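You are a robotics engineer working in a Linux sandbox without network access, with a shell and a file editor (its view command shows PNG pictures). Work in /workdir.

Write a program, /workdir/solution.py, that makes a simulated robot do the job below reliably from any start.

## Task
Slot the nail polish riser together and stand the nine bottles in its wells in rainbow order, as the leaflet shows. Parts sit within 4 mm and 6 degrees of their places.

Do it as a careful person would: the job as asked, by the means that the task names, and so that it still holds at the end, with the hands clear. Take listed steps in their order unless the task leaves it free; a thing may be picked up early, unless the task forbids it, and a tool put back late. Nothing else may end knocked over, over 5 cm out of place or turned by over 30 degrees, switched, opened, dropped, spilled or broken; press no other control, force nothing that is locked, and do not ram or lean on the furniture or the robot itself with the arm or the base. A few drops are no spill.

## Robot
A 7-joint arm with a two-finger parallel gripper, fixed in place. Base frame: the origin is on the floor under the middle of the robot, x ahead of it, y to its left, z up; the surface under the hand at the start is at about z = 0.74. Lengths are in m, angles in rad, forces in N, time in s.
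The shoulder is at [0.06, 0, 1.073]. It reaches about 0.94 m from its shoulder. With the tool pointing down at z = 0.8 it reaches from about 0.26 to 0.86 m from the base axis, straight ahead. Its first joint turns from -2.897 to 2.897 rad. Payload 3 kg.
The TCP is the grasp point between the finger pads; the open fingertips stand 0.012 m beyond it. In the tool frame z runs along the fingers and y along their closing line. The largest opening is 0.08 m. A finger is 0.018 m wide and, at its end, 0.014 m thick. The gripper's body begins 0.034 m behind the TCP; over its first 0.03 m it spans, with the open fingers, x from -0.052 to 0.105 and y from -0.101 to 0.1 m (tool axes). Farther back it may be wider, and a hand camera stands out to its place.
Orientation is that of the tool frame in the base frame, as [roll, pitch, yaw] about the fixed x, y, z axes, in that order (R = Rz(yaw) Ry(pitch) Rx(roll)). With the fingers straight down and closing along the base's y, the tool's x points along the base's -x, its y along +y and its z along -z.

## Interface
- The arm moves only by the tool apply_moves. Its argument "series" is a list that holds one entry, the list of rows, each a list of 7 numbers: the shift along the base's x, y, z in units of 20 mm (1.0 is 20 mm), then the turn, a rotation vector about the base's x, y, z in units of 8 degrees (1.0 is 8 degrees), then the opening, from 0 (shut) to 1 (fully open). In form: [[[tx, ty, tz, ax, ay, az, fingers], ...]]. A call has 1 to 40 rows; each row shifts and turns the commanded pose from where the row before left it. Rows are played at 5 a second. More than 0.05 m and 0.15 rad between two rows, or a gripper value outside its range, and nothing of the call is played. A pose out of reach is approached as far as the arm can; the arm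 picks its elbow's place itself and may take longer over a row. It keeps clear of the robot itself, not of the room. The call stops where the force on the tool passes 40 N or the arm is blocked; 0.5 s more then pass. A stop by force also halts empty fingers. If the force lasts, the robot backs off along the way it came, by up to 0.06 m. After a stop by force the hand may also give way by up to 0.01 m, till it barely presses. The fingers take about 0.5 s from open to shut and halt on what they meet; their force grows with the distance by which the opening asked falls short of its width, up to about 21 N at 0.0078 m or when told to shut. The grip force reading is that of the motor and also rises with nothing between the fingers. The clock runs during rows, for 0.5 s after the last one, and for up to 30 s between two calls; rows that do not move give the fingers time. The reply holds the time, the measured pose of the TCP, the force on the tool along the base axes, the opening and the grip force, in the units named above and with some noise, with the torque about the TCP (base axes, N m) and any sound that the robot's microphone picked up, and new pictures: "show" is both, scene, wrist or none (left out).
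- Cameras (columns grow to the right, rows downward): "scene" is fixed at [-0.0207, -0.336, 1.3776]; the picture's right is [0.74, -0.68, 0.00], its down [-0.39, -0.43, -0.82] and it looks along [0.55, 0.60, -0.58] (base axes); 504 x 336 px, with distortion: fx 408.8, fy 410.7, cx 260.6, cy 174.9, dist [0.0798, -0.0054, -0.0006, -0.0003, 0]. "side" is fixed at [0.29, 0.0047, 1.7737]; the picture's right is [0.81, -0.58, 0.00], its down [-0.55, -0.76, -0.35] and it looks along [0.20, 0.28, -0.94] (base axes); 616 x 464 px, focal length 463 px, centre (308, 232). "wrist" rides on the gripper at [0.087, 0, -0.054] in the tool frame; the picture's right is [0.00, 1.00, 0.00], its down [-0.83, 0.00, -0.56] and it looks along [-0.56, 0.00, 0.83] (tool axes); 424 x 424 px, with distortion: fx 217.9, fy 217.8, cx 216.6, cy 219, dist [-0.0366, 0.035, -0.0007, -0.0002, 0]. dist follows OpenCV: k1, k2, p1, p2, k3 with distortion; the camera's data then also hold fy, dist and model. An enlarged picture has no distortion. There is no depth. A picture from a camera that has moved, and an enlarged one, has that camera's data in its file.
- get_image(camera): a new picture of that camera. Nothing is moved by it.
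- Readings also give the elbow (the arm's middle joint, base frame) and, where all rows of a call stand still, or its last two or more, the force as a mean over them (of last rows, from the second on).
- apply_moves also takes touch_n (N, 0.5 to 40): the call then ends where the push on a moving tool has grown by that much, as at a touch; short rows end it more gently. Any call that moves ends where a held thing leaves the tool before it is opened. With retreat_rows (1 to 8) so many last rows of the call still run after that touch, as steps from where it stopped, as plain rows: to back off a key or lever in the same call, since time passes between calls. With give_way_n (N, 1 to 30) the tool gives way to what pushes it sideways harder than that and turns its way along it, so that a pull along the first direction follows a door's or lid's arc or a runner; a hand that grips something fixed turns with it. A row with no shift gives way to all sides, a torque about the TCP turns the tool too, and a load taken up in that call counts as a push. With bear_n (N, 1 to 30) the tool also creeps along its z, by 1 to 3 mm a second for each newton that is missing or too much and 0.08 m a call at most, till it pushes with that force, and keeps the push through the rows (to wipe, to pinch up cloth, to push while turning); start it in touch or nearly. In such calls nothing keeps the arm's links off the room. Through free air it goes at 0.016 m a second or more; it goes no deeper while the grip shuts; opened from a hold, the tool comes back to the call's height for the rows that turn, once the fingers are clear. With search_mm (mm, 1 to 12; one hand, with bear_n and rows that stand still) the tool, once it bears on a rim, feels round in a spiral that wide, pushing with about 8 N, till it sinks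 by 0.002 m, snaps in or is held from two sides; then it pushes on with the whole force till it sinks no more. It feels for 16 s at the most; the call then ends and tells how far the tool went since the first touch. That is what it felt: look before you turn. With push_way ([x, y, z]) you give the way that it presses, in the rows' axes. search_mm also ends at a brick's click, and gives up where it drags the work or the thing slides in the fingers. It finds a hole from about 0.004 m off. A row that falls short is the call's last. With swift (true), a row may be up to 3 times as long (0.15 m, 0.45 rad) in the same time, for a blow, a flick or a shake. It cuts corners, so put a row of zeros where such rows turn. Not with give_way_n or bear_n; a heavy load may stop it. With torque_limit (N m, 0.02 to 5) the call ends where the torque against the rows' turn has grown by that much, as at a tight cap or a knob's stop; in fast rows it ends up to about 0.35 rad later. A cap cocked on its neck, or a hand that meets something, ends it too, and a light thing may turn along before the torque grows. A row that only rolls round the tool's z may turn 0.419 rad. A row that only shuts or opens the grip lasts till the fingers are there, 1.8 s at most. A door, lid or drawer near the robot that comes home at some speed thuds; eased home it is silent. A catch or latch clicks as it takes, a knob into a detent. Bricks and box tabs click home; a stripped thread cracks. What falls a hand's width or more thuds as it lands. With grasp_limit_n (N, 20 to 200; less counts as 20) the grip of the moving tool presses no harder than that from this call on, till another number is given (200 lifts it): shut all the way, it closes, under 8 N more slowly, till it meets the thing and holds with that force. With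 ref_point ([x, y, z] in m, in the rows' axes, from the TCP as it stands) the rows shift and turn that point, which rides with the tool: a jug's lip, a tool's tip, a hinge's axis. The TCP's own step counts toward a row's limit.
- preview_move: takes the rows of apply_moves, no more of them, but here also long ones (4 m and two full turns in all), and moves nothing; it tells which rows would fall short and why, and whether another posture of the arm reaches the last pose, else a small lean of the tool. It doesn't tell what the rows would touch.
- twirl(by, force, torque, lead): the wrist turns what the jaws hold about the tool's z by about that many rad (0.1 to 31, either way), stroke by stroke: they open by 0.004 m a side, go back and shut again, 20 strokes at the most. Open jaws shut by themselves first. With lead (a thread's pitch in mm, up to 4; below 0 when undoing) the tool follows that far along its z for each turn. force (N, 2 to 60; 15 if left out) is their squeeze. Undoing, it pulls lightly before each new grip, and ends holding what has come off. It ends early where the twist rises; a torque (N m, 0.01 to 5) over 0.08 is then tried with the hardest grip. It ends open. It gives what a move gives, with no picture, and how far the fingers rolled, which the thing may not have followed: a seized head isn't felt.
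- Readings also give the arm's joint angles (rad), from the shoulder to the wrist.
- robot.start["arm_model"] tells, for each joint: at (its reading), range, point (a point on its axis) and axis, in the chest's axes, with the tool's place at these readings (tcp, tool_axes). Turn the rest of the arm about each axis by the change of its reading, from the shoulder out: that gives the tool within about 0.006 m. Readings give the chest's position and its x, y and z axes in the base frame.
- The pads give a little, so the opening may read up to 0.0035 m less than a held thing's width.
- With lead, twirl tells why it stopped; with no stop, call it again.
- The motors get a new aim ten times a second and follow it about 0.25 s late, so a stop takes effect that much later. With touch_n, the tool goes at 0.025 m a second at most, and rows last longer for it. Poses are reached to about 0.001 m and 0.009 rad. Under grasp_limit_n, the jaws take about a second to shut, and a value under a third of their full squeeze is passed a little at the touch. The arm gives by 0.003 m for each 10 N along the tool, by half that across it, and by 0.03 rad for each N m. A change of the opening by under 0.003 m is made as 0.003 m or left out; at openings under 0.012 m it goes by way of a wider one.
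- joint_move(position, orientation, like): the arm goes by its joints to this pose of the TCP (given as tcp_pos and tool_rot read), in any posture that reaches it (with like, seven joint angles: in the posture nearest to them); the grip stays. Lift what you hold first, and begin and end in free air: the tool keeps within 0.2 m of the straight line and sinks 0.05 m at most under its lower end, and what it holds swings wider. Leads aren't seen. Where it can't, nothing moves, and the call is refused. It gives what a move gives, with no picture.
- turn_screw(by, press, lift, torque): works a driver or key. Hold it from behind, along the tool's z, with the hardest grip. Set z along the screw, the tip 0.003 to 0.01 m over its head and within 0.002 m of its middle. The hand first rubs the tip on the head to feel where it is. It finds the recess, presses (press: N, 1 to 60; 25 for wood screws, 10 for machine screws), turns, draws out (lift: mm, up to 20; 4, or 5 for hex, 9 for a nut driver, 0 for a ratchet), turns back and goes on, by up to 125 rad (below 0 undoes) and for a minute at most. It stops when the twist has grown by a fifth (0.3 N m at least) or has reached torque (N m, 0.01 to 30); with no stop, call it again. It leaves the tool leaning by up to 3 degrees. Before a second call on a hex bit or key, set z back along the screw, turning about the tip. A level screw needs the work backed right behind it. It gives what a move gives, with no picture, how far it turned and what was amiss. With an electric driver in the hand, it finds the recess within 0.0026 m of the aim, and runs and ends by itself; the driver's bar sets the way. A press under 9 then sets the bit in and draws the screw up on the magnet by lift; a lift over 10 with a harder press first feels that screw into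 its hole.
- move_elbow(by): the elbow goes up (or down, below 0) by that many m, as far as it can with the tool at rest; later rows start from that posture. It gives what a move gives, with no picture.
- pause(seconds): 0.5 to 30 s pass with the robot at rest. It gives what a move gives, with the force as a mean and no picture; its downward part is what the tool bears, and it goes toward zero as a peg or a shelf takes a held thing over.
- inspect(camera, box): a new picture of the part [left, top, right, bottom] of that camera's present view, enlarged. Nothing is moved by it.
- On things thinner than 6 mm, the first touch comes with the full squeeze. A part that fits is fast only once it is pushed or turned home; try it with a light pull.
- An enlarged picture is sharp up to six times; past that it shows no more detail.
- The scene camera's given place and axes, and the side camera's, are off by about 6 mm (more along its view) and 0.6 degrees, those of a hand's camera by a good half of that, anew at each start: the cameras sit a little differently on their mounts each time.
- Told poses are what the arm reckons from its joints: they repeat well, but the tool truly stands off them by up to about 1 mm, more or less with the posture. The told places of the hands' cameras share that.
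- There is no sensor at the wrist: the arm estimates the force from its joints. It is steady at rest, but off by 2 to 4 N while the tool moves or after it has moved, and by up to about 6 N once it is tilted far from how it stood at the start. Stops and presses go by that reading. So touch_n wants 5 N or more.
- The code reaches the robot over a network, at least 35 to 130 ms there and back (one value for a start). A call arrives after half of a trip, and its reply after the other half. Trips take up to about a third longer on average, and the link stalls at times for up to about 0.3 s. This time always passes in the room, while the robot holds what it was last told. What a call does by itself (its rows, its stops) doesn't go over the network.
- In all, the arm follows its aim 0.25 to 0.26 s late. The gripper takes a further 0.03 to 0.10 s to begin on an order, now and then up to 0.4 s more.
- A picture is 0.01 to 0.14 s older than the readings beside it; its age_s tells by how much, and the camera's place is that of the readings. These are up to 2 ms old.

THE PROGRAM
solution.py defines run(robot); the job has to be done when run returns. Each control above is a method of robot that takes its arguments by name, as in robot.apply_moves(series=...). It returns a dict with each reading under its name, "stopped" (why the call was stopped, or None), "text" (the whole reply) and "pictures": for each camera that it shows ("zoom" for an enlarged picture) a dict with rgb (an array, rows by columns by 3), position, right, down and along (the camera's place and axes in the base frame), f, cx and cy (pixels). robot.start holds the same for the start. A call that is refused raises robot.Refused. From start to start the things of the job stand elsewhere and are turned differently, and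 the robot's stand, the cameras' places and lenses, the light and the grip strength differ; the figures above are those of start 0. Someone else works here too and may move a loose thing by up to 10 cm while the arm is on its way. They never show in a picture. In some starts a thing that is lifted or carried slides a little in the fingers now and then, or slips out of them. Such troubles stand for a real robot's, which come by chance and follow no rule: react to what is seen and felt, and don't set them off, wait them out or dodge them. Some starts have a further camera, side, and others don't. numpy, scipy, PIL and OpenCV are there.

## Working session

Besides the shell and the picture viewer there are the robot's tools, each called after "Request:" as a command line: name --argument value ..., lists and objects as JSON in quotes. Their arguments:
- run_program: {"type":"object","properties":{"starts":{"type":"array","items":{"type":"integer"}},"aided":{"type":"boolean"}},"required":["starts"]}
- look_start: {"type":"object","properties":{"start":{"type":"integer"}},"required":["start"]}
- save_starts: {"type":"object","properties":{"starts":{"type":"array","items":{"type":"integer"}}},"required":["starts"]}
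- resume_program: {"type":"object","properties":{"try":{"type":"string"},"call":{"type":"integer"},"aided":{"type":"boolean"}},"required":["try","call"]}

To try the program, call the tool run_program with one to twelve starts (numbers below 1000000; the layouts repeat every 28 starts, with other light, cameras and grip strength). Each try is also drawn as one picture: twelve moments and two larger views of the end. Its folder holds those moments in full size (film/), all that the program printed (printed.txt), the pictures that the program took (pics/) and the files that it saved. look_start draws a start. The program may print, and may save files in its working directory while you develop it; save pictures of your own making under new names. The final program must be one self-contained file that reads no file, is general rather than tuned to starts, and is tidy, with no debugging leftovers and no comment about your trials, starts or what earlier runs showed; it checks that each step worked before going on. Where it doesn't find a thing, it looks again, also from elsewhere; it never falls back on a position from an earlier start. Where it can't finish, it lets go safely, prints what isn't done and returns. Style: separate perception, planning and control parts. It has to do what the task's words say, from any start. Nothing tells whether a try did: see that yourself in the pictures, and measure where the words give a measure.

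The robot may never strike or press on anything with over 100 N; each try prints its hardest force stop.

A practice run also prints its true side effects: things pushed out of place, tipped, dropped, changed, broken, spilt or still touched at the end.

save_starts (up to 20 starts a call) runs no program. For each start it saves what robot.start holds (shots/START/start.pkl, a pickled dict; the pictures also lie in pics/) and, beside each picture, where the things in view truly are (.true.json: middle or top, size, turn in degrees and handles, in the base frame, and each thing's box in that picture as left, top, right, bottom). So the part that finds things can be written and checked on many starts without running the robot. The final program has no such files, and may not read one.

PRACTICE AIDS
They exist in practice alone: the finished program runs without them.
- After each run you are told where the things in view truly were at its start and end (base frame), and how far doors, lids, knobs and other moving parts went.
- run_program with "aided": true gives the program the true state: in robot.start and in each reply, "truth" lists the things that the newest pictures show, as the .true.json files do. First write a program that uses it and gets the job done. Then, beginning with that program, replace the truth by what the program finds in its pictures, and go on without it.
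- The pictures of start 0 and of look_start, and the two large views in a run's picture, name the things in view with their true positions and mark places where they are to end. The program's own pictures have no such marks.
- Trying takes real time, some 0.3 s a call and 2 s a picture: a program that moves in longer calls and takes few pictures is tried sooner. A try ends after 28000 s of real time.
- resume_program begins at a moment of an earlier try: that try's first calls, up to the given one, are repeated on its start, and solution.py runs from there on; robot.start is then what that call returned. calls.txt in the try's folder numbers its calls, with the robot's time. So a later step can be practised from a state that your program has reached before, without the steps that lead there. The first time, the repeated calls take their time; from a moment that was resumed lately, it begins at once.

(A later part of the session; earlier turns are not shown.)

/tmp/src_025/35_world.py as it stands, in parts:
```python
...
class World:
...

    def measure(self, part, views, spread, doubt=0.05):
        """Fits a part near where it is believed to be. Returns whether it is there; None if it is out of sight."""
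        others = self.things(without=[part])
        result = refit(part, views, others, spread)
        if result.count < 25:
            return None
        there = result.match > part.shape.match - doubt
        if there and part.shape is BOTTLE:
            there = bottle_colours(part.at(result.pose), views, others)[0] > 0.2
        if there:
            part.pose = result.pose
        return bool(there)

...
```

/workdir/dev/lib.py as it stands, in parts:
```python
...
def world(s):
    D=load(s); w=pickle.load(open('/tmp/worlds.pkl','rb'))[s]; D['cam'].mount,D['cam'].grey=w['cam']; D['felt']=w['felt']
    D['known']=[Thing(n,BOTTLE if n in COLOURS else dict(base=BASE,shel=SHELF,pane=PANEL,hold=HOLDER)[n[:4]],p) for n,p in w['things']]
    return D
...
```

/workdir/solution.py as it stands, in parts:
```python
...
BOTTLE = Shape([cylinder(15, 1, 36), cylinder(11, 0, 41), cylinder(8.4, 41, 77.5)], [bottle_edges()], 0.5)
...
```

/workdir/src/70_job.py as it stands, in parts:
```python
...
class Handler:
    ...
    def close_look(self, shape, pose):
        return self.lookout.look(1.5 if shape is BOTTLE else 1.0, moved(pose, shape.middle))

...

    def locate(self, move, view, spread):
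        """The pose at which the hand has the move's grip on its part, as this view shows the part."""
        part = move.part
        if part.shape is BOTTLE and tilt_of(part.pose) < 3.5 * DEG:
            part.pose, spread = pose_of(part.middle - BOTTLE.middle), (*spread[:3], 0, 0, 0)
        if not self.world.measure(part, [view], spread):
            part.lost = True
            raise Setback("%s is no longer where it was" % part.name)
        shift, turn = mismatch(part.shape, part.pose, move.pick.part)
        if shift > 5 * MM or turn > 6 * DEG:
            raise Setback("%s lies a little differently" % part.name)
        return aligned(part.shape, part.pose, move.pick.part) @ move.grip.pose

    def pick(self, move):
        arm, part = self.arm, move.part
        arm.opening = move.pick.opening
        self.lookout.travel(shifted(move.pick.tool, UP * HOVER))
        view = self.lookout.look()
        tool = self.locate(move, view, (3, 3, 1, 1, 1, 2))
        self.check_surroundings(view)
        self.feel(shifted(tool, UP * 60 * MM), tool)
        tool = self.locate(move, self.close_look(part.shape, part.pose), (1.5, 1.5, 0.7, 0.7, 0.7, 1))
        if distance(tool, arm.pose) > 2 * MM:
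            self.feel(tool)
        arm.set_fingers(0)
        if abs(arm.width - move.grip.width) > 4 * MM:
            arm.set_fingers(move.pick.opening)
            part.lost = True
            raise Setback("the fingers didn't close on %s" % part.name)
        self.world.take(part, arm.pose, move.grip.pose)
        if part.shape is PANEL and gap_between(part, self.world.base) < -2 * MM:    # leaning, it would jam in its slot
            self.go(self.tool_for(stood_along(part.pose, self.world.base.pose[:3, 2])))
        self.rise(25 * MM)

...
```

View /tmp/p157.png

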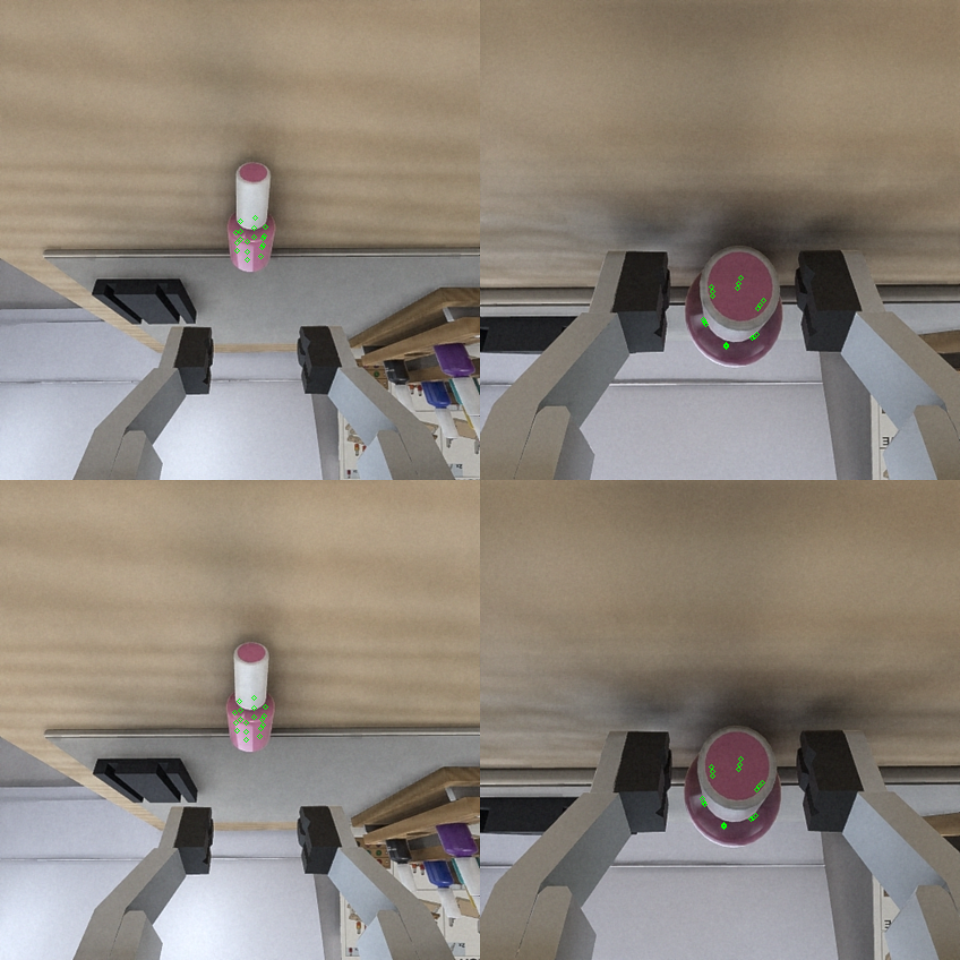

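```bash
cd /workdir; cat src/30_find.py
```

```text
# Against the grey felt: each polish's hue, how far a hue may differ from it (degrees), and its chroma.
PAINTS = {"red": (0, 15, 0.4), "orange": (19, 11, 0.55), "yellow": (48, 11, 0.55), "green": (118, 40, 0.2),
          "teal": (181, 25, 0.25), "blue": (231, 22, 0.36), "purple": (275, 24, 0.28), "pink": (329, 19, 0.28)}


def warmth(image):
    """How much redder than blue each pixel is: high for wood, near zero for felt."""
    return (image[..., 0] - image[..., 2]) / (image.sum(-1) + 30)


def tint(view, name):
    """How far each pixel looks like a polish, "white" plastic, a white "ridge" or a "hollow" in wood: 0 to 1."""
    def surroundings(image, operation, span):
        size = int(span * view.f / (view.eye[2] - TABLE_Z)) | 1
        return np.maximum(cv2.morphologyEx(image, operation, np.ones((size, size), np.uint8)), 0.01)

    if name not in view.cache:
        hue, saturation, value = cv2.split(cv2.cvtColor(view.image / view.camera.grey, cv2.COLOR_RGB2HSV))
        chroma = saturation * value
        woody = ramp(np.abs(hue - 33), 30, 15) * ramp(saturation, 0.08, 0.18)
        if name == "white":
            likeness = ramp(value, 1.05, 1.35) * ramp(chroma, 0.32, 0.22) * (1 - woody)
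        elif name == "ridge":
            likeness = tint(view, "white") * ramp(value / surroundings(value, cv2.MORPH_OPEN, 20 * MM), 1.1, 1.3)
        elif name == "hollow":
            likeness = woody * ramp(value / surroundings(value, cv2.MORPH_CLOSE, 45 * MM), 0.86, 0.68)
        elif name == "black":
            likeness = ramp(value, 0.78, 0.52) * ramp(chroma, 0.18, 0.11)
        else:
            middle, width, vivid = PAINTS[name]
            likeness = ramp(np.abs((hue - middle + 180) % 360 - 180), width, 0.55 * width)
            likeness *= ramp(chroma, 0.6 * vivid, vivid)
        view.cache[name] = likeness
    return view.cache[name]


def find_felt(views):
    """The felt board, as the grey rectangle with wood around it: its pose, +y away from the robot, and a score."""
    grid = Grid(np.eye(4), (-0.8, 1.5), (-1.4, 1.4), 10 * MM)
    warm, shown = grid.blend(views, lambda view: cv2.GaussianBlur(warmth(view.image), (0, 0), 1.0), TABLE_Z + 4 * MM)
    rim = FELT.edges[::2]
    inner, outer = rim[:, POINT] - 15 * MM * rim[:, FLANK], rim[:, POINT] + 15 * MM * rim[:, FLANK]
    near = np.linalg.norm(grid.points(0)[..., :2], axis=-1) < 1.0
    best = (-1, None)
    for yaw in np.arange(0, 180, 1.5) * DEG:
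        layers = zip(*(grid.gather(image, offsets, yaw) for image in (warm, shown) for offsets in (inner, outer)))
        score = near * sum(np.clip((wood - felt) / 0.06, -1, 1) * a * b for felt, wood, a, b in layers) / len(rim)
        if score.max() > best[0]:
            best = (score.max(), grid.pose(*np.unravel_index(score.argmax(), score.shape), TABLE_Z, yaw))
    score, pose = best
    return (pose if pose[:2, 1] @ pose[:2, 3] > 0 else pose @ flat_pose(0, 0, 0, np.pi)), score


def felt_grey(views, felt):
    """The felt's colour in these views: that of its pixels which are neither wood nor polish."""
    grid = Grid(felt, (-0.42, 0.42), (-0.15, 0.15), 5 * MM)
    colours = np.vstack([image[shown > 0] for image, shown in (grid.redraw(v, v.image, FELT_Z) for v in views)])
    warm = warmth(colours)
    return np.median(colours[np.abs(warm - np.percentile(warm, 30)) < 0.01], axis=0).astype(np.float32)


def table_grid(felt, cell=3 * MM):
    return Grid(felt, TABLE_X, TABLE_Y, cell)


def find_cloth(views, felt):
    """The cloth, as a block round the red area that is too large for a bottle; None if there is none."""
    grid = table_grid(felt, 6 * MM)
    red = grid.blend(views, lambda view: tint(view, "red"), TABLE_Z + 30 * MM)[0] > 0.4
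    red = cv2.morphologyEx(cv2.dilate(red.astype(np.uint8), None), cv2.MORPH_OPEN, np.ones((12, 12), np.uint8))
    rows, columns = np.nonzero(red)
    if not len(rows):
        return None
    xs, ys = (ticks[[found.min(), found.max()]] / MM for ticks, found in ((grid.xs, columns), (grid.ys, rows)))
    return Thing("cloth", Shape([box(xs, ys, (0, 70), 12)]), felt)


@dataclass
class Pattern:
    """How a part that rests in a certain way is spotted: a tint, and points (mm) with and without it."""
    tint: str
    marked: list
    plain: list
    rest: np.ndarray = field(default_factory=pose_of)
    turn: float = np.pi


def spots(xs, ys, zs):
    return list(itertools.product(xs, ys, zs))


def standing_panel():
    tops = [(y + dy, z + dz) for y, z in zip(STEP_Y / MM, TREAD_Z / MM) for dy, dz in ((-17, 0), (-3, 15), (3, 15), (17, 0))]
    return Pattern("ridge", [(0, y, z) for y, z in tops], [(x, y, z) for x in (-13, 13) for y, z in tops],
                   shifted(resting(PANEL, 0, 0), UP * HOLDER_FLOOR), 2 * np.pi)


def fallen_panel(about_x, about_y, end_up=0):
    tops = [(y + dy, z + dz) for y, z in zip(STEP_Y / MM, TREAD_Z / MM) for dy, dz in ((-17, 0), (0, 15), (17, 0))]
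    inside = [(y, z - 6) for y, z in tops] + [(y, 6) for y in range(-68, 69, 34)] + [(68, 30), (68, 55)]
    outside = [(y, z + 9) for y, z in tops] + [(y, -9) for y in range(-68, 69, 34)] + [(84, 20), (84, 60), (-84, 12)]
    return Pattern("white", [(0, y, z) for y, z in inside], [(0, y, z) for y, z in outside],
                   resting(PANEL, about_x, about_y, end_up), 2 * np.pi)


def shelf_pattern(about_x, about_y):
    wells, z = spots((-68, -52, -8, 8, 52, 68), (-8, 8), [16]), 16
    if abs(about_x) > 90:
        wells, z = [], 0
    return Pattern("hollow", wells + spots((-105, 105), (-4, 0, 4), [z]),
                   spots((-88, -30, 30, 88), (-14, 0, 14), [z]) + spots((-105, 105), (-16, 16), [z]),
                   resting(SHELF, about_x, about_y), 2 * np.pi if about_y or about_x % 180 else np.pi)


# How each shape usually rests, and how else it may have come to rest after a fall.
PATTERNS = {
    BASE: [Pattern("hollow", spots((-105, 105), range(-66, 67, 22), [16]),
                   spots((-116, -93, 93, 116), range(-66, 67, 33), [16]) + spots((-105, 105), (-82, 82), [16]))],
    SHELF: [shelf_pattern(0, 0)],
    PANEL: [standing_panel(), fallen_panel(0, -90), fallen_panel(0, 90)],
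}
ODD_PATTERNS = {
    BASE: [],
    SHELF: [shelf_pattern(*turns) for turns in ((180, 0), (0, 11), (0, 22), (0, 33), (25, 0), (55, 0), (85, 0),
                                                (25, 15), (-25, 15), (180, 11), (180, 22))],
    PANEL: [fallen_panel(0, side * lean, end_up) for side in (-1, 1)
            for lean, end_up in ((20, 0), (45, 0), (70, 0), (110, 0), (90, -22), (90, 22), (60, -22), (60, 22))],
}


def scan(views, grid, pattern, level, count, taken=()):
    """The poses on this level, outside the things `taken`, at which the pattern shows best; with their scores."""
    points = moved(pattern.rest, np.array(pattern.marked + pattern.plain) * MM)
    weights = np.repeat([1 / len(pattern.marked), -1 / len(pattern.plain)], [len(pattern.marked), len(pattern.plain)])
    heights = np.round(points[:, 2] / (4 * MM)) * 4 * MM
    layers = {z: grid.blend(views, lambda view: tint(view, pattern.tint), level + z)[0] for z in set(heights)}
    yaws = np.arange(0, pattern.turn, 3 * DEG)
    scores = np.array([sum(float(weight) * layer for z, image in layers.items() for weight, layer in
                           zip(weights[heights == z], grid.gather(image, points[heights == z], yaw))) for yaw in yaws])
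    best, found = scores.max(0), []
    promising = best > 0.15
    best[promising] *= room_at(grid.points(level + heights.mean())[promising], taken) > 9 * MM
    for _ in range(count):
        row, column = np.unravel_index(best.argmax(), best.shape)
        found.append((best[row, column], grid.pose(row, column, level, yaws[scores[:, row, column].argmax()]) @ pattern.rest))
        cv2.circle(best, (int(column), int(row)), int(20 * MM / grid.cell), -1, -1)
    return [(score, pose) for score, pose in found if score > 0.15]


def overlaps(thing, others):
    """Whether the thing would take up room that another one has."""
    return any(gap_between(thing, other) < -3.5 * MM for other in others if other.name != thing.name)


def find_parts(shape, views, felt, others, count, levels=(FELT_Z - 2 * MM,), odd=False):
    """The poses of up to `count` parts of this shape that aren't among the other things; if `odd`, of fallen ones."""
    def is_new(pose, things):
        return not any(thing.shape is shape and distance(thing.pose, pose) < 15 * MM for thing in things)

    patterns, tries, least, spread = ((ODD_PATTERNS, 3, 0.3, (5, 5, 7, 10, 10, 4)) if odd else
                                      (PATTERNS, 10, 0.5, (3, 3, 4, 3, 3, 3)))
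    candidates, found = [], []
    for pattern, level in itertools.product(patterns[shape], levels):
        for score, pose in scan(views, table_grid(felt), pattern, level, tries, others if odd else ()):
            if score > least and is_new(pose, others):
                result = fit(Thing("part", shape, pose), views, others, spread)
                if result.match > shape.match and result.shown > 0.3:
                    candidates.append((score * result.match, result.pose))
    for _, pose in sorted(candidates, key=lambda candidate: -candidate[0]):
        part = Thing("part %d" % len(found), shape, pose)
        if len(found) < count and is_new(pose, others + found) and not overlaps(part, others + found):
            found.append(part)
    return [part.pose for part in found]


def holder_under(panels):
    """The pose of the holder, if these two panels stand in it; else None."""
    first, second = panels
    offset = inverse(first) @ second
    if np.abs(np.abs(offset[:3, 3]) - (48 * MM, 0, 0)).max() > 10 * MM or max(tilt_of(first), tilt_of(second)) > 8 * DEG:
        return None
    middle = moved(first, (offset[0, 3] / 2, 10 * MM, 0))
    return flat_pose(middle[0], middle[1], FELT_Z, yaw_of(first[:3, 0]))


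def bottle_colours(bottle, views, others):
    """How well the views show the bottle's polish where its body would be, and white where its cap would be."""
    others = [other for other in others if other.name != bottle.name]
    seen = []
    for name, local, screens in ((bottle.name, BODY_POINTS, [CAP]), ("white", CAP_POINTS, [CAP_DOT, BOTTLE.solids[0]])):
        points, values = moved(bottle.pose, local), [[0.3]]
        for view in views:
            eye, pixels = moved(inverse(bottle.pose), view.eye), view.project(points)
            clear = (sample(view.clear, pixels) > 0.99) & in_sight(view, points, others, 1 * MM)
            for screen in screens:
                clear &= ~screen.blocks(eye, local, 1 * MM)
            values.append(sample(tint(view, name), pixels[clear]))
        seen.append(np.concatenate(values).mean())
    return seen


def bottle_attitudes(middle, level):
    """The ways a bottle can lean or lie with the middle of its body over this point."""
    for tilt, out in itertools.product(np.array([20, 42, 65, 90]) * DEG, spokes(24)):
        axis = out * np.sin(tilt) + UP * np.cos(tilt)
        foot = middle - 18 * MM * axis
        yield axis_pose((foot[0], foot[1], level + BOTTLE_RADIUS * np.sin(tilt)), axis)


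def bottle_credit(bottle, match, views, others):
    """How sure it is that this bottle is where a fit with this match has put it."""
    body, cap = bottle_colours(bottle, views, others)
    return match * ramp(body, 0.15, 0.5) * ramp(cap, 0.3, 0.65)


def find_bottle(colour, views, felt, others, levels=(FELT_Z - 3 * MM,)):
    """The pose of the bottle of this colour, or None."""
    others = [other for other in others if other.name != colour]
    disc = [(*point[:2], 18) for point in np.vstack([spokes(8) * 11, spokes(4) * 5])]
    pattern = Pattern(colour, disc, [(*point[:2], 18) for point in spokes(12) * 34], turn=DEG)
    places = [pose for level in levels for _, pose in scan(views, table_grid(felt), pattern, level, 10, others)]
    guesses = itertools.chain([(places, 4)], ((bottle_attitudes(place[:3, 3], place[2, 3]), 9) for place in places[:6]))
    best = (0.45, None)
    for poses, sway in guesses:
        rated = [(np.prod(bottle_colours(Thing(colour, BOTTLE, pose), views, [])), pose) for pose in poses]
        for rating, pose in sorted(rated, key=lambda entry: -entry[0])[:3]:
            if rating > 0.1 and best[0] < 0.6:
                result = fit(Thing(colour, BOTTLE, pose), views, others, (4, 4, 4, sway, sway, sway))
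                bottle = Thing(colour, BOTTLE, result.pose)
                credit = bottle_credit(bottle, result.match, views, others)
                if credit > best[0] and not overlaps(bottle, others):
                    best = (credit, result.pose)
        if best[0] >= 0.6:
            break
    return best[1]
```

```bash
cd /workdir; cp -r src /tmp/src_030; python - <<'E'
import re
def sub(f,a,b):
    s=open('src/'+f).read(); assert s.count(a)==1,(f,a,s.count(a)); open('src/'+f,'w').write(s.replace(a,b))
sub('35_world.py','''    def measure(self, part, views, spread, doubt=0.05):''','''    def measure(self, part, views, spread, doubt=0.05, by_colour=True):''')
sub('35_world.py','''        if there and part.shape is BOTTLE:
            there = bottle_colours''','''        if there and by_colour and part.shape is BOTTLE:
            there = bottle_colours''')
sub('70_job.py','''    def locate(self, move, view, spread):''','''    def locate(self, move, view, spread, by_colour=True):''')
sub('70_job.py','''        if not self.world.measure(part, [view], spread):
            part.lost = True''','''        if not self.world.measure(part, [view], spread, by_colour=by_colour):
            part.lost = True''')
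sub('70_job.py','''        tool = self.locate(move, self.close_look(part.shape, part.pose), (1.5, 1.5, 0.7, 0.7, 0.7, 1))
''','''        view = self.close_look(part.shape, part.pose)       # so close, the hand's shadow dulls the colours
        tool = self.locate(move, view, (1.5, 1.5, 0.7, 0.7, 0.7, 1), by_colour=False)
''')
E
grep -n "measure\b\|def \|locate" dev/trace.py | head -40; dev/build.sh final; wc -l solution.py; grep -n "open(\|pickle\|truth\|trace\|imwrite\|TODO\|debug" solution.py; cat src/40_reach.py src/60_control.py
```

```text
8:def run(robot):
11:    def note(*a): print('%4d %5.0f' % (state['n'], state['clock']), *a, file=trace, flush=True)
14:        def __getattr__(s, k):
16:            def g(**kw):
31:    def err(th):
36:    def rel(a, b):
39:    def wrap(cls, name, before=None, after=None):
41:        def g(self, *a, **k):
47:    def snap():
51:    def looked(self, v, c, *a, **k):
58:    def fit2(*a, **k):
61:    def fs(): return 'm %.2f n %d' % (state['fit'].match, state['fit'].count)
62:    wrap(World, 'measure', before=lambda s, p, *a, **k: p.pose, after=lambda s, r, c, p, v, sp, doubt=1: note('  measure', p.name, r, fs(), rel(c, p.pose), err(p)) if (r is False and doubt) or (len(v) == 1 and r and 'review' not in [f.name for f in _tb.extract_stack()]) else None)
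72:    def inject(s, m):
81:    def capped(s):
2123 solution.py


# ======================================================================================
# Planning
# ======================================================================================

class Reach:
    """The arm's kinematics with the elbow up, to tell which poses it reaches with room to spare."""

    def __init__(self, start):
        model = start["arm_model"]
        chest = frame_of(start["chest position"], *start["chest axes"])
        self.at = np.array(model["at"])
        self.points = moved(chest, model["point"])
        self.axes = unit(model["axis"]) @ chest[:3, :3].T
        self.tool = chest @ frame_of(model["tcp"], *model["tool_axes"])
        self.low, self.high = np.array(model["range"]).T
        self.low += (0.2, 0.15, 0.3, 0.55, 0.3, 0.15, 0.08)
        self.high -= (0.2, 0.15, 0.3, 0.08, 0.3, 0.2, 0.08)

    def forward(self, joints):
        """For each row of joint angles: the tool's pose, and every joint's place and axis."""
        chain = np.tile(np.eye(4), (len(joints), 1, 1))
        points, axes = [], []
        for point, axis, angles in zip(self.points, self.axes, (joints - self.at).T):
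            points.append(chain[:, :3, :3] @ point + chain[:, :3, 3])
            axes.append(chain[:, :3, :3] @ axis)
            step = np.tile(np.eye(4), (len(joints), 1, 1))
            step[:, :3, :3] = Rotation.from_rotvec(np.outer(angles, axis)).as_matrix()
            step[:, :3, 3] = point - step[:, :3, :3] @ point
            chain = chain @ step
        return chain @ self.tool, np.stack(points, 1), np.stack(axes, 1)

    @staticmethod
    def posture(pose):
        """The joint angles, roughly, that have the hand at this pose with the elbow up."""
        bearing = yaw_of(pose[:3, 3])
        return [bearing, 0.3, 0, 1.9, 0, 1.1, bearing - tool_angles(pose)[0]]

    def solve(self, poses):
        """For each pose: the least spare joint travel (below zero if out of reach), and the joints' places."""
        poses, joints = np.array(poses), np.array([self.posture(pose) for pose in poses])
        damping = np.diag([3e-4, 3e-4, 6e-3, 3e-4, 6e-4, 3e-4, 3e-4])
        for _ in range(30):
            tools, points, axes = self.forward(joints)
            turns = Rotation.from_matrix(poses[:, :3, :3] @ tools[:, :3, :3].transpose(0, 2, 1)).as_rotvec()
            errors = np.hstack([poses[:, :3, 3] - tools[:, :3, 3], 0.3 * turns])
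            if np.abs(errors).max() < 1 * MM:
                break
            rates = np.concatenate([np.cross(axes, tools[:, None, :3, 3] - points), 0.3 * axes], -1)
            steps = np.linalg.solve(rates @ rates.transpose(0, 2, 1) + damping, rates @ errors[..., None])
            joints += np.clip(steps[..., 0], -0.35, 0.35)
        spare = np.minimum(joints - self.low, self.high - joints).min(1)
        spare = np.minimum(spare, 4 * (np.linalg.norm(points[:, 4, :2], axis=1) - 0.25))    # wrist from the body
        return np.where(np.abs(errors).max(1) < 3 * MM, spare, -1.0), points


# ======================================================================================
# Control
# ======================================================================================

class Arm:
    """Moves the hand, works the fingers and takes pictures with the hand's camera."""

    def __init__(self, robot):
        self.robot = robot
        self.note(robot.start)
        self.aim, self.opening = self.pose, OPEN
        picture = robot.start["pictures"]["wrist"]
        self.camera = Camera()
        self.eye = inverse(self.pose) @ camera_pose(picture)
        self.frame_size = np.array(np.shape(picture["rgb"])[1::-1])
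        self.lens = picture["f"], np.array([picture["cx"], picture["cy"]])

    def note(self, reply):
        self.pose = pose_of(reply["tcp_pos"], Rotation.from_euler("xyz", reply["tool_rot"]).as_rotvec())
        self.width = reply["width"]
        self.twist = abs(reply["joint angles"][2])      # of the upper arm: about zero while the elbow is up

    def play(self, poses, **options):
        """Runs through these poses, one to a row. Returns why the arm stopped short, or None."""
        for first in range(0, len(poses), 40):
            rows = []
            for pose in poses[first:first + 40]:
                shift = (pose[:3, 3] - self.aim[:3, 3]) / (20 * MM)
                turn = turn_of(pose[:3, :3] @ self.aim[:3, :3].T) / (8 * DEG)
                rows.append([*map(float, shift), *map(float, turn), float(self.opening / OPEN)])
                self.aim = pose
            reply = self.robot.apply_moves(series=[rows], **options)
            self.note(reply)
            if reply["stopped"] or distance(self.pose, self.aim) > 6 * MM:
                self.aim = self.pose
                return reply["stopped"] or "the hand fell short"
        # The commanded pose is only known through the measured one, so the belief in it is eased toward that.
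        self.aim = shifted(self.aim, 0.35 * (self.pose - self.aim)[:3, 3])
        return None

    def follow(self, waypoints, stride=40 * MM, **options):
        """Goes through the waypoints in straight lines, with a short halt at each."""
        poses = [self.aim]
        for waypoint in waypoints:
            if not np.allclose(waypoint, poses[-1], atol=1e-5):
                poses += poses_between(poses[-1], waypoint, stride, 0.13) + [waypoint]
        return self.play(poses[1:], **options)

    def feel(self, waypoints, force=10, stride=10 * MM):
        """As `follow`, but slowly, and only till the hand meets this much resistance."""
        return self.follow(waypoints, stride, touch_n=force)

    def set_fingers(self, opening):
        self.opening = min(opening, OPEN)
        self.play([self.aim] * 3)

    def take_posture(self, joints):
        """Goes into the posture nearest to these joint angles in which the hand is where it is now."""
        angles = Rotation.from_matrix(self.aim[:3, :3]).as_euler("xyz")
        reply = self.robot.joint_move(position=self.aim[:3, 3].tolist(), orientation=angles.tolist(),
                                      like=[float(angle) for angle in joints])
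        self.note(reply)
        if reply["stopped"]:
            self.aim = self.pose

    def wait(self, seconds):
        self.note(self.robot.pause(seconds=seconds))

    def look(self, load, zoom=1.0, toward=None):
        """A view, enlarged about the point `toward` as far as the frame allows. `load(tool)` is what the hand holds."""
        f, middle = self.lens
        if toward is not None:
            local = moved(inverse(self.pose @ self.eye), toward)
            middle = middle + f * local[:2] / local[2]
        half = self.frame_size / 2 / zoom
        middle = np.clip(middle, half, self.frame_size - half)
        corners = [float(value) for value in (*(middle - half), *(middle + half))]
        picture = self.robot.inspect(camera="wrist", box=corners)["pictures"]["zoom"]
        self.pose = camera_pose(picture) @ inverse(self.eye)
        return View(picture, self.camera, self.pose, self.width, load(self.pose))
```

```bash
cd /workdir; cat src/45_plan.py
```

```text
HOVER = 80 * MM                     # the hand looks at a part, or at its place, from this far above it
CRUISE_Z = FELT_Z + BOTTLE_HEIGHT + 15 * MM    # fingers and load cross the table at this height at least
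EYE = np.array([87, 0, -54]) * MM   # the camera's place on the hand
ROOMY = 12 * MM                     # more clearance than this is no better


class Space:
    """Tells how far the hand, the arm and a load stay from the given things and from the surroundings."""

    def __init__(self, world, things):
        self.world, self.things = world, things
        self.points = np.vstack([moved(thing.pose, thing.shape.skin) for thing in things] + [np.zeros((0, 3))])

    def near(self, point, radius):
        return self.points[(np.abs(self.points - point) < radius).all(1)]

    def hand(self, tool, opening):
        solids = hand_solids(round(opening / MM))
        corners = moved(tool, np.vstack([solid.corners for solid in solids]))
        if room_at(corners, self.world.floor).min() < 0.9 * MM:
            return -1.0
        local = moved(inverse(tool), self.points)
        local = local[(np.abs(local[:, :2]) < 0.14).all(1) & (local[:, 2] < 0.045)]
        gaps = [solid.gap(local).min(initial=np.inf) for solid in solids]
        return min(*gaps, room_at(corners, [self.world.leaflet]).min() - 8 * MM)

    def forearm(self, joints):
        along = np.linspace(joints[3], joints[4], 6)
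        gaps = [np.linalg.norm(self.near(point, 0.1) - point, axis=1).min(initial=np.inf) for point in along]
        return min(*gaps, room_at(along, self.world.floor + [self.world.leaflet]).min()) - 75 * MM

    def sight(self, tool, target):
        """How far the line from the hand's camera to just short of the target passes from everything."""
        eye = moved(tool, EYE)
        line = eye + np.outer(np.linspace(0.1, 0.7, 9), target - eye)
        return np.linalg.norm(self.near(line[4], 0.08)[:, None] - line, axis=-1).min(initial=np.inf)

    def load(self, part):
        return min(room_at(self.near(part.middle, part.shape.radius + 30 * MM), [part]).min(initial=np.inf),
                   room_at(moved(part.pose, part.shape.corners), [self.world.leaflet]).min())

    def pins(self, part):
        """Whether another part lies on this one or stands over it, so that it can't be lifted."""
        parts = Space(self.world, [thing for thing in self.things if thing not in self.world.clutter.values()])
        rooms = [parts.load(part.at(shifted(part.pose, UP * lift))) for lift in (0, 10 * MM, 25 * MM, 50 * MM)]
        return min(rooms) < min(rooms[0], 0) - 2.5 * MM


@dataclass(eq=False)
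class Grip:
    """A way to hold a part: the hand's pose in the part's frame, the width between the pads, and a cost."""
    pose: np.ndarray
    width: float
    cost: float


def tip_grip(edge, heading, pitch, width, cost):
    """A slanted grip with the fingertips' lower edge at this point; in mm and degrees."""
    pose = tool_pose((0, 0, 0), heading * DEG, pitch * DEG)
    return Grip(shifted(pose, (np.array(edge) - pose[:3, :3] @ (-9, 0, 12)) * MM), width * MM, cost)


def panel_grips():
    """By the faces of the high end; lying, by the sides of the highest tab, or from its foot to a lower tab."""
    standing = [Grip(tool_pose((0, y * MM, z * MM), heading * DEG, pitch * DEG), 8 * MM, cost + abs(pitch) / 30)
                for y, z, heading, cost in ((36, 74, 90, 0), (50, 78, 90, 0.5), (36, 74, -90, 2))
                for pitch in (0, -15, 15, -30, 30)]
    by_tab = [tip_grip((side * depth, 50, z), heading, pitch, 16, 5 - depth)
              for side, heading in ((-1, 180), (1, 0)) for depth in (2.8, 1.5, 0.2)
              for pitch, z in ((-45, 92.5), (-55, 95.5), (-62, 98.7), (-90, 103.5))]
    across = [Grip(pose_of((0, y, height / 2), (0, side * np.pi / 2, 0)) @ tool_pose(UP * (12 - depth) * MM, heading * DEG),
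                   height, 7 - depth)
              for y, height in zip(STEP_Y[:2], TREAD_Z + TAB_HEIGHT)
              for side in (-1, 1) for heading in (-90, 90) for depth in (2.8, 0.2)]
    return standing + by_tab + across


def shelf_grips():
    """Across its width from above; by the web between two wells when it is far off; or by an end, to turn it over."""
    level = [Grip(tool_pose((x * MM, 0, BOARD + abs(pitch) / 15 * MM), 0, pitch * DEG), 46 * MM, (x / 45) ** 2 + abs(pitch) / 30)
             for x in (0, -20, 20, -40, 40, -60, 60, -85, 85) for pitch in (0, -12, 12, -24, 24, -36, 36)]
    by_web = [tip_grip((x, y, 8.5), 90, pitch, 31, 5) for x in (-30, 30) for y, pitch in ((3.6, 32), (1.3, 40), (-0.8, 48))]
    by_end = [tip_grip((96, 0, z), heading, pitch, 46, 7) for z, heading, pitch in ((2.5, 0, 45), (13.5, 180, -135))]
    on_edge = [Grip(pose_of(UP * BOARD / 2, (side * np.pi / 2, 0, 0)) @ tip_grip((96, 0, 0), 0, 45, 0, 0).pose, BOARD, 7)
               for side in (-1, 1)]
    return level + by_web + by_end + on_edge


def bottle_grips():
    """By the cap, from above or at a slant that lets it be picked up lying and put down standing; or by the body."""
    steep = [Grip(tool_pose((0, 0, 68 * MM), 0, pitch * DEG), 17.5 * MM, abs(pitch) / 30) for pitch in (0, -10, 10, -22, 22)]
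    slanted = [Grip(tool_pose((np.sign(pitch) * 3 * MM, 0, 65 * MM), 0, pitch * DEG), 17.5 * MM, 1)
               for pitch in (-35, 35, -42, 42, -50, 50, -58, 58, -66, 66)]
    by_body = [Grip(tool_pose((side * 3 * MM, 0, 22 * MM), 0, side * 90 * DEG), 30 * MM, 3) for side in (-1, 1)]
    return steep + slanted + by_body


GRIPS = {PANEL: panel_grips(), SHELF: shelf_grips(), BOTTLE: bottle_grips()}
# The ways to set a part down: as it goes into the riser, and in between when it has to be turned for that.
UPRIGHT = {shape: [flat_pose(0, 0, 0, yaw * DEG) for yaw in range(0, turn, 45)]
           for shape, turn in ((PANEL, 360), (SHELF, 180), (BOTTLE, 45))}
SIDEWAYS = {shape: [flat_pose(0, 0, 0, yaw * DEG) @ resting(shape, 0, side) for yaw in range(0, 360, 45) for side in sides]
            for shape, sides in ((PANEL, (-90, 90)), (SHELF, (90,)), (BOTTLE, (90,)))}


@dataclass
class Stance:
    """The hand at a part: the part's pose, the hand's pose, how far the fingers open there, and a cost."""
    part: np.ndarray
    tool: np.ndarray
    opening: float
    cost: float


def spun(shape, poses):
    """The (cost, pose) pairs with all their twins; a twin costs the more, the farther it is turned."""
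    turning = 0.3 * (shape is BOTTLE)
    return [(cost + turning * (1 - twin[0, 0]), pose @ twin) for cost, pose in poses for twin in twins(shape)]


def best_stance(reach, space, shape, poses, grip, margins):
    """Of the part's (cost, pose) pairs, the one at which the hand has this grip most easily; None if it can't."""
    options = []
    for cost, pose in spun(shape, poses):
        tool = pose @ grip.pose
        lean = np.arccos(np.clip(-tool[2, 2], -1, 1))
        if lean < 68 * DEG and abs(tool[2, 1]) < 0.5:
            options.append((cost + lean / (60 * DEG) + 5 * abs(tool[2, 1]), pose, tool))
    if not options:
        return None
    spare, joints = reach.solve([shifted(tool, UP * lift) for lift in (0, HOVER) for _, _, tool in options])
    spare = spare.reshape(2, -1).min(0)
    costs = np.array([option[0] for option in options]) + 2 * ramp(spare, 0.25, 0)
    best = None
    for i in [i for i in np.argsort(costs) if spare[i] > 0][:60]:
        if best and costs[i] >= best.cost:
            break
        _, pose, tool = options[i]
        rooms = [min(space.hand(tool, grip.width + 2 * margin), margin + 4 * MM) for margin in margins]
        opening = grip.width + 2 * margins[np.argmax(rooms)]
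        room = min(max(rooms), space.forearm(joints[i]))
        if room > 1.5 * MM:
            room = min(room, *(space.hand(shifted(tool, UP * lift), opening) for lift in (15 * MM, 35 * MM, 60 * MM)))
        cost = costs[i] + 3 * ramp(room, min(ROOMY, max(margins) + 4 * MM), 0) ** 2
        cost += 2 * ramp(space.sight(tool, moved(pose, shape.middle)), 14 * MM, 4 * MM)
        if room > 1.5 * MM and (best is None or cost < best.cost):
            best = Stance(pose, tool, opening, cost)
    return best


def pick_stance(reach, space, part, grip):
    sunk = -room_at(moved(part.pose, part.shape.corners), space.world.floor).min()     # by an error of measurement
    pose = shifted(part.pose, UP * max(0, sunk))
    if part.shape is BOTTLE:
        heading = yaw_of(pose[:3, 2] if tilt_of(pose) > 5 * DEG else pose[:3, 3])
        pose = aligned(BOTTLE, pose, flat_pose(0, 0, 0, heading))
    return best_stance(reach, space, part.shape, [(0, pose)], grip, np.array([8, 6, 4, 2.5]) * MM)


def put_stance(reach, space, shape, goals, grip):
    return best_stance(reach, space, shape, goals, grip, [4 * MM])


@dataclass
class Move:
    """A part's way, in one grip, from where it is to its place or else to a free spot."""
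    part: Thing
    grip: Grip
    pick: Stance
    put: Stance
    cost: float
    place: Place = None
    setbacks: int = 0


def plan_move(reach, part, goals, space, tried=()):
    """The easiest move of the part to one of the (cost, pose) goals, or None."""
    if space.pins(part):
        return None
    best = None
    costs = {grip: grip.cost + 0.3 * tried.count((part.name, grip)) ** 2 for grip in GRIPS[part.shape]}
    for grip, cost in sorted(costs.items(), key=lambda entry: entry[1]):
        limit = best.cost if best else np.inf
        pick = pick_stance(reach, space, part, grip) if cost < limit else None
        put = put_stance(reach, space, part.shape, goals, grip) if pick and cost + pick.cost < limit else None
        if put and cost + pick.cost + put.cost < limit:
            best = Move(part, grip, pick, put, cost + pick.cost + put.cost)
    return best


def free_spots(world, part, rests=UPRIGHT, away_from=None):
    """(cost, pose) pairs at which the part can be set down on the felt or the table, well clear of all else."""
    grid = Grid(world.felt, (-0.44, 0.44), (-0.34, 0.14), 20 * MM)
    spots = grid.points(0).reshape(-1, 3)
    radii = np.linalg.norm(spots[:, :2], axis=1)
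    spots = spots[(radii > 0.38) & (radii < 0.74)]
    if away_from is not None:
        spots = spots[np.linalg.norm((spots - away_from.middle)[:, :2], axis=1) > 0.17]
    places = []
    for rest in rests[part.shape]:
        turned = flat_pose(0, 0, 0, yaw_of(world.felt[:3, 0])) @ rest
        outline = spots[:, None] + moved(turned, part.shape.skin[::len(part.shape.skin) // 40]) * (1, 1, 0)
        inset = world.felt_inset(outline)
        on_felt, on_table = inset.min(1) > 12 * MM, inset.max(1) < -12 * MM
        room = room_at(outline + UP * (FELT_Z + 8 * MM), world.things(without=[part])).min(1)
        room = np.minimum(room, room_at(outline + UP * (FELT_Z + 8 * MM), [world.base]).min(1) - 35 * MM)
        room = np.minimum(room, moved(inverse(world.felt), outline)[..., 1].min(1) - TABLE_Y[0])
        for i in np.flatnonzero((on_felt | on_table) & (room > 30 * MM)):
            pose = shifted(turned, spots[i] + UP * (FELT_Z if on_felt[i] else TABLE_Z))
            places.append((2 * ramp(room[i], 0.09, 0.03) + 2 * distance(pose, part.pose) + 0.3 * on_table[i], pose))
    chosen = []
    for cost, pose in sorted(places, key=lambda place: place[0]):
        if all(distance(pose, other) > 70 * MM or not np.allclose(pose[:3, :3], other[:3, :3]) for _, other in chosen):
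            chosen.append((cost, pose))
            if len(chosen) == 12 + 3 * len(rests[part.shape]):
                break
    return chosen


def poses_between(a, b, stride, swing):
    """Poses from after `a` to `b`, at most `stride` and about `swing` apart, turning within the wrist's range."""
    start, end = tool_angles(a), tool_angles(b)
    count = int(max(1, np.ceil(distance(a, b) / stride), np.ceil(np.abs(end - start).sum() / swing)))
    return [tool_pose(a[:3, 3] + t * (b[:3, 3] - a[:3, 3]), *(start + t * (end - start)))
            for t in np.arange(1, count + 1) / count]


class Planner:
    """Chooses what to move next and by which way, from what the world model holds."""

    def __init__(self, reach, world):
        self.reach, self.world = reach, world
        self.tried = []     # the (part name, grip) pairs used so far; the same again costs more

    def space(self, *without):
        return Space(self.world, self.world.things(without=without))

    def open_places(self):
        """The empty places of the leaflet's first step that isn't done."""
        for step in (PLACES[:2], PLACES[2:3], PLACES[3:4], PLACES[4:5], PLACES[5:8], PLACES[8:11], PLACES[11:]):
            if places := [place for place in step if place not in self.world.seated]:
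                return places
        return []

    def tasks(self):
        """The (part, place) pairs of which one is to be done next."""
        return [(part, place) for place in self.open_places() for part in self.world.loose() if place.takes(part)]

    def next_move(self):
        """The next move of the job, a move that makes it possible, or None."""
        tasks = self.tasks()
        move = None if self.world.seated else self.out_of_the_way()
        if move is None:
            moves = filter(None, (self.into_place(part, place, self.space(part)) for part, place in tasks))
            move = min(moves, key=lambda move: move.cost + 30 * self.overhang(move.place), default=None)
        for part, place in tasks:
            move = move or self.regrip(part, place, self.space(part)) or self.unblock(part, place)
        return move

    def overhang(self, place):
        """How far out on the raised side this place is, where the base lies across the felt's edge and can rock."""
        base = self.world.base
        inset = self.world.felt_inset(moved(base.pose @ place.pose, place.shape.middle))
        return max(0, inset if tilt_of(base.pose) > 1.5 * DEG else -inset)

    def seat_for(self, part, place):
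        """The place's seat as a list of goals, which is empty while a loose part lies in the way."""
        seat = self.world.seat(place)
        in_the_way = [other for other in self.world.loose() if other.name != part.name
                      and any(gap_between(part.at(shifted(seat, UP * lift)), other) < 0 for lift in (0, 40 * MM))]
        return [] if in_the_way else [(0, seat)]

    def into_place(self, part, place, space):
        move = plan_move(self.reach, part, self.seat_for(part, place), space, self.tried)
        if move:
            move.place = place
        return move

    def set_aside(self, part, space, away_from=None):
        return plan_move(self.reach, part, free_spots(self.world, part, away_from=away_from), space, self.tried)

    def regrip(self, part, place, space):
        """A move to a free spot from which the part can go on; it may have to be laid another way first."""
        onward = self.space(part)
        spots = [spot for spot in free_spots(self.world, part) if self.into_place(part.at(spot[1]), place, onward)]
        move = plan_move(self.reach, part, spots, space, self.tried)
        if move is None and tilt_of(part.pose) > 20 * DEG:
            turned = [spot for spot in free_spots(self.world, part, SIDEWAYS)
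                      if plan_move(self.reach, part.at(spot[1]), spots[:4], onward)]
            move = plan_move(self.reach, part, turned, space, self.tried)
        return move

    def unblock(self, part, place):
        """A move that takes away a loose part which keeps the hand from this one."""
        loose = [other for other in self.world.loose() if other is not part]
        bare = self.space(part, *loose)
        wish = self.into_place(part, place, bare) or self.regrip(part, place, bare)
        if wish is None:
            return None

        def room(other):
            space = Space(self.world, [other])
            return min(space.hand(wish.pick.tool, wish.pick.opening), space.hand(wish.put.tool, wish.put.opening),
                       space.load(part.at(shifted(part.pose, UP * 20 * MM))), space.load(part.at(wish.put.part)))

        for other in sorted(loose, key=room):
            move = self.set_aside(other, self.space(other), part) if room(other) < 40 * MM else None
            if move:
                return move
        return None

    def out_of_the_way(self):
        """A move for a part that would be much harder to get at once the riser stands beside it, or None."""
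        def effort(part, things):
            space = Space(self.world, things)
            stances = ((grip, pick_stance(self.reach, space, part, grip)) for grip in GRIPS[part.shape])
            return min((grip.cost + stance.cost for grip, stance in stances if stance), default=np.inf)

        base = self.world.base
        for part in self.world.loose():
            if part.shape is not PANEL and gap_between(part, base) < 0.1:
                before = PLACES[:4] if part.shape is SHELF else [place for place in PLACES if place.name != part.name]
                riser = [Thing(place.name, place.shape, base.pose @ place.pose) for place in before]
                if effort(part, [base] + riser) > effort(part, [base]) + 3:
                    if move := self.set_aside(part, self.space(part)):
                        return move
        return None

    def put_down(self, move):
        """Plans the second half of the move anew for the way its part is really held. Returns whether there is one."""
        world, space = self.world, self.space()
        grip = Grip(inverse(world.hold), move.grip.width, 0)
        if move.place and move.place not in self.open_places():
            return self.put_away(move)
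        goals = self.seat_for(move.part, move.place) if move.place else [(0, move.put.part)]
        put = put_stance(self.reach, space, move.part.shape, goals, grip)
        if put is None or not (move.place or space.load(move.part.at(put.part)) > 10 * MM):
            return self.put_away(move)
        move.put = put
        return True

    def put_away(self, move, away_from=None):
        """Sends the held part to a free spot instead. Returns whether there is one."""
        part, grip = move.part, Grip(inverse(self.world.hold), move.grip.width, 0)
        spots = [(cost + extra, pose) for rests, extra in ((UPRIGHT, 0), (SIDEWAYS, 3))
                 for cost, pose in free_spots(self.world, part, rests, away_from)]
        put = put_stance(self.reach, self.space(), part.shape, spots, grip)
        move.place, move.put = None, put or move.put
        return put is not None

    def are_free(self, poses, opening, margin, least_spare=-0.05):
        """For each pose, whether the arm reaches it and stays this far from everything, also a little lower."""
        space = self.space()
        spare, joints = self.reach.solve(poses)
        for pose, travel, links in zip(poses, spare, joints):
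            lower = shifted(pose, -UP * 15 * MM)
            load = self.world.load(lower)
            yield (travel >= least_spare and min(space.hand(lower, opening), space.forearm(links)) > margin
                   and (load is None or min(space.load(load), lowest_of(load) - FELT_Z) > margin))

    def path(self, start, end, opening):
        """Waypoints that lead up, across and down to `end`, level if the arm's reach allows; None if there is no way."""
        load = self.world.load(start)
        hanging = start[2, 3] - lowest_of(load) if load else 20 * MM
        lowest = CRUISE_Z + hanging if distance(start, end) > 30 * MM else 0
        low, high = (max(z, lowest) for z in sorted((start[2, 3], end[2, 3])))
        heights = [*np.arange(high, 1.25, 15 * MM), *np.arange(high, low - 1 * MM, -15 * MM), low]
        middle = (start[:3, 3] + end[:3, 3]) / 2
        detour = tool_pose((*unit(middle[:2]) * 0.52, 0), (tool_angles(start)[0] + tool_angles(end)[0]) / 2)
        least_spare = min(-0.05, *self.reach.solve([start])[0])
        for corners, height in itertools.product(([start, end], [start, detour, end]), heights):
            raised = [shifted(pose, UP * max(0, height - pose[2, 3])) for pose in corners]
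            poses = [pose for a, b in zip(raised, raised[1:]) for pose in poses_between(a, b, 30 * MM, 0.2)]
            if self.reach.solve(raised[:1])[0][0] >= least_spare and all(self.are_free(poses, opening, 8 * MM, least_spare)):
                return raised + [end]
        return None

    @staticmethod
    def resting_pose(tool):
        """A pose of the hand high in free air, on the side of the robot on which it is now."""
        return tool_pose((*unit(tool[:2, 3]) * 0.56, TABLE_Z + 0.34), yaw_of(tool[:3, 3]))

    def viewpoint(self, eye, target, away, heading, pitch):
        """A pose of the hand near this heading and pitch with `target` this far ahead of its camera, or None."""
        options = sorted(itertools.product((0, -30, 30, -60, 60), (0, -10, 10, -20, 20, -32, 32)),
                         key=lambda change: abs(change[0]) / 2 + abs(change[1]))
        poses = [tool_pose((0, 0, 0), heading + turn * DEG, pitch + lean * DEG) for turn, lean in options]
        poses = [shifted(pose, target - moved(pose @ eye, UP * away)) for pose in poses]
        poses = [pose for pose, spare in zip(poses, self.reach.solve(poses)[0]) if spare > 0.05 and pose[2, 3] > TABLE_Z + 0.17]
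        return next(itertools.compress(poses, self.are_free(poses, OPEN, 30 * MM)), None) if poses else None
```

```bash
cd /workdir; sed -i 's/v, sp, doubt=1: note/v, sp, doubt=1, by_colour=True: note/' dev/trace.py; python -m pyflakes solution.py; md5sum solution.py; cp solution.py /tmp/final_031.py
```

```text
b1c3f4a0c405bbecb2556de7d2b7ec78  solution.py
python3.13: No module named pyflakes
```

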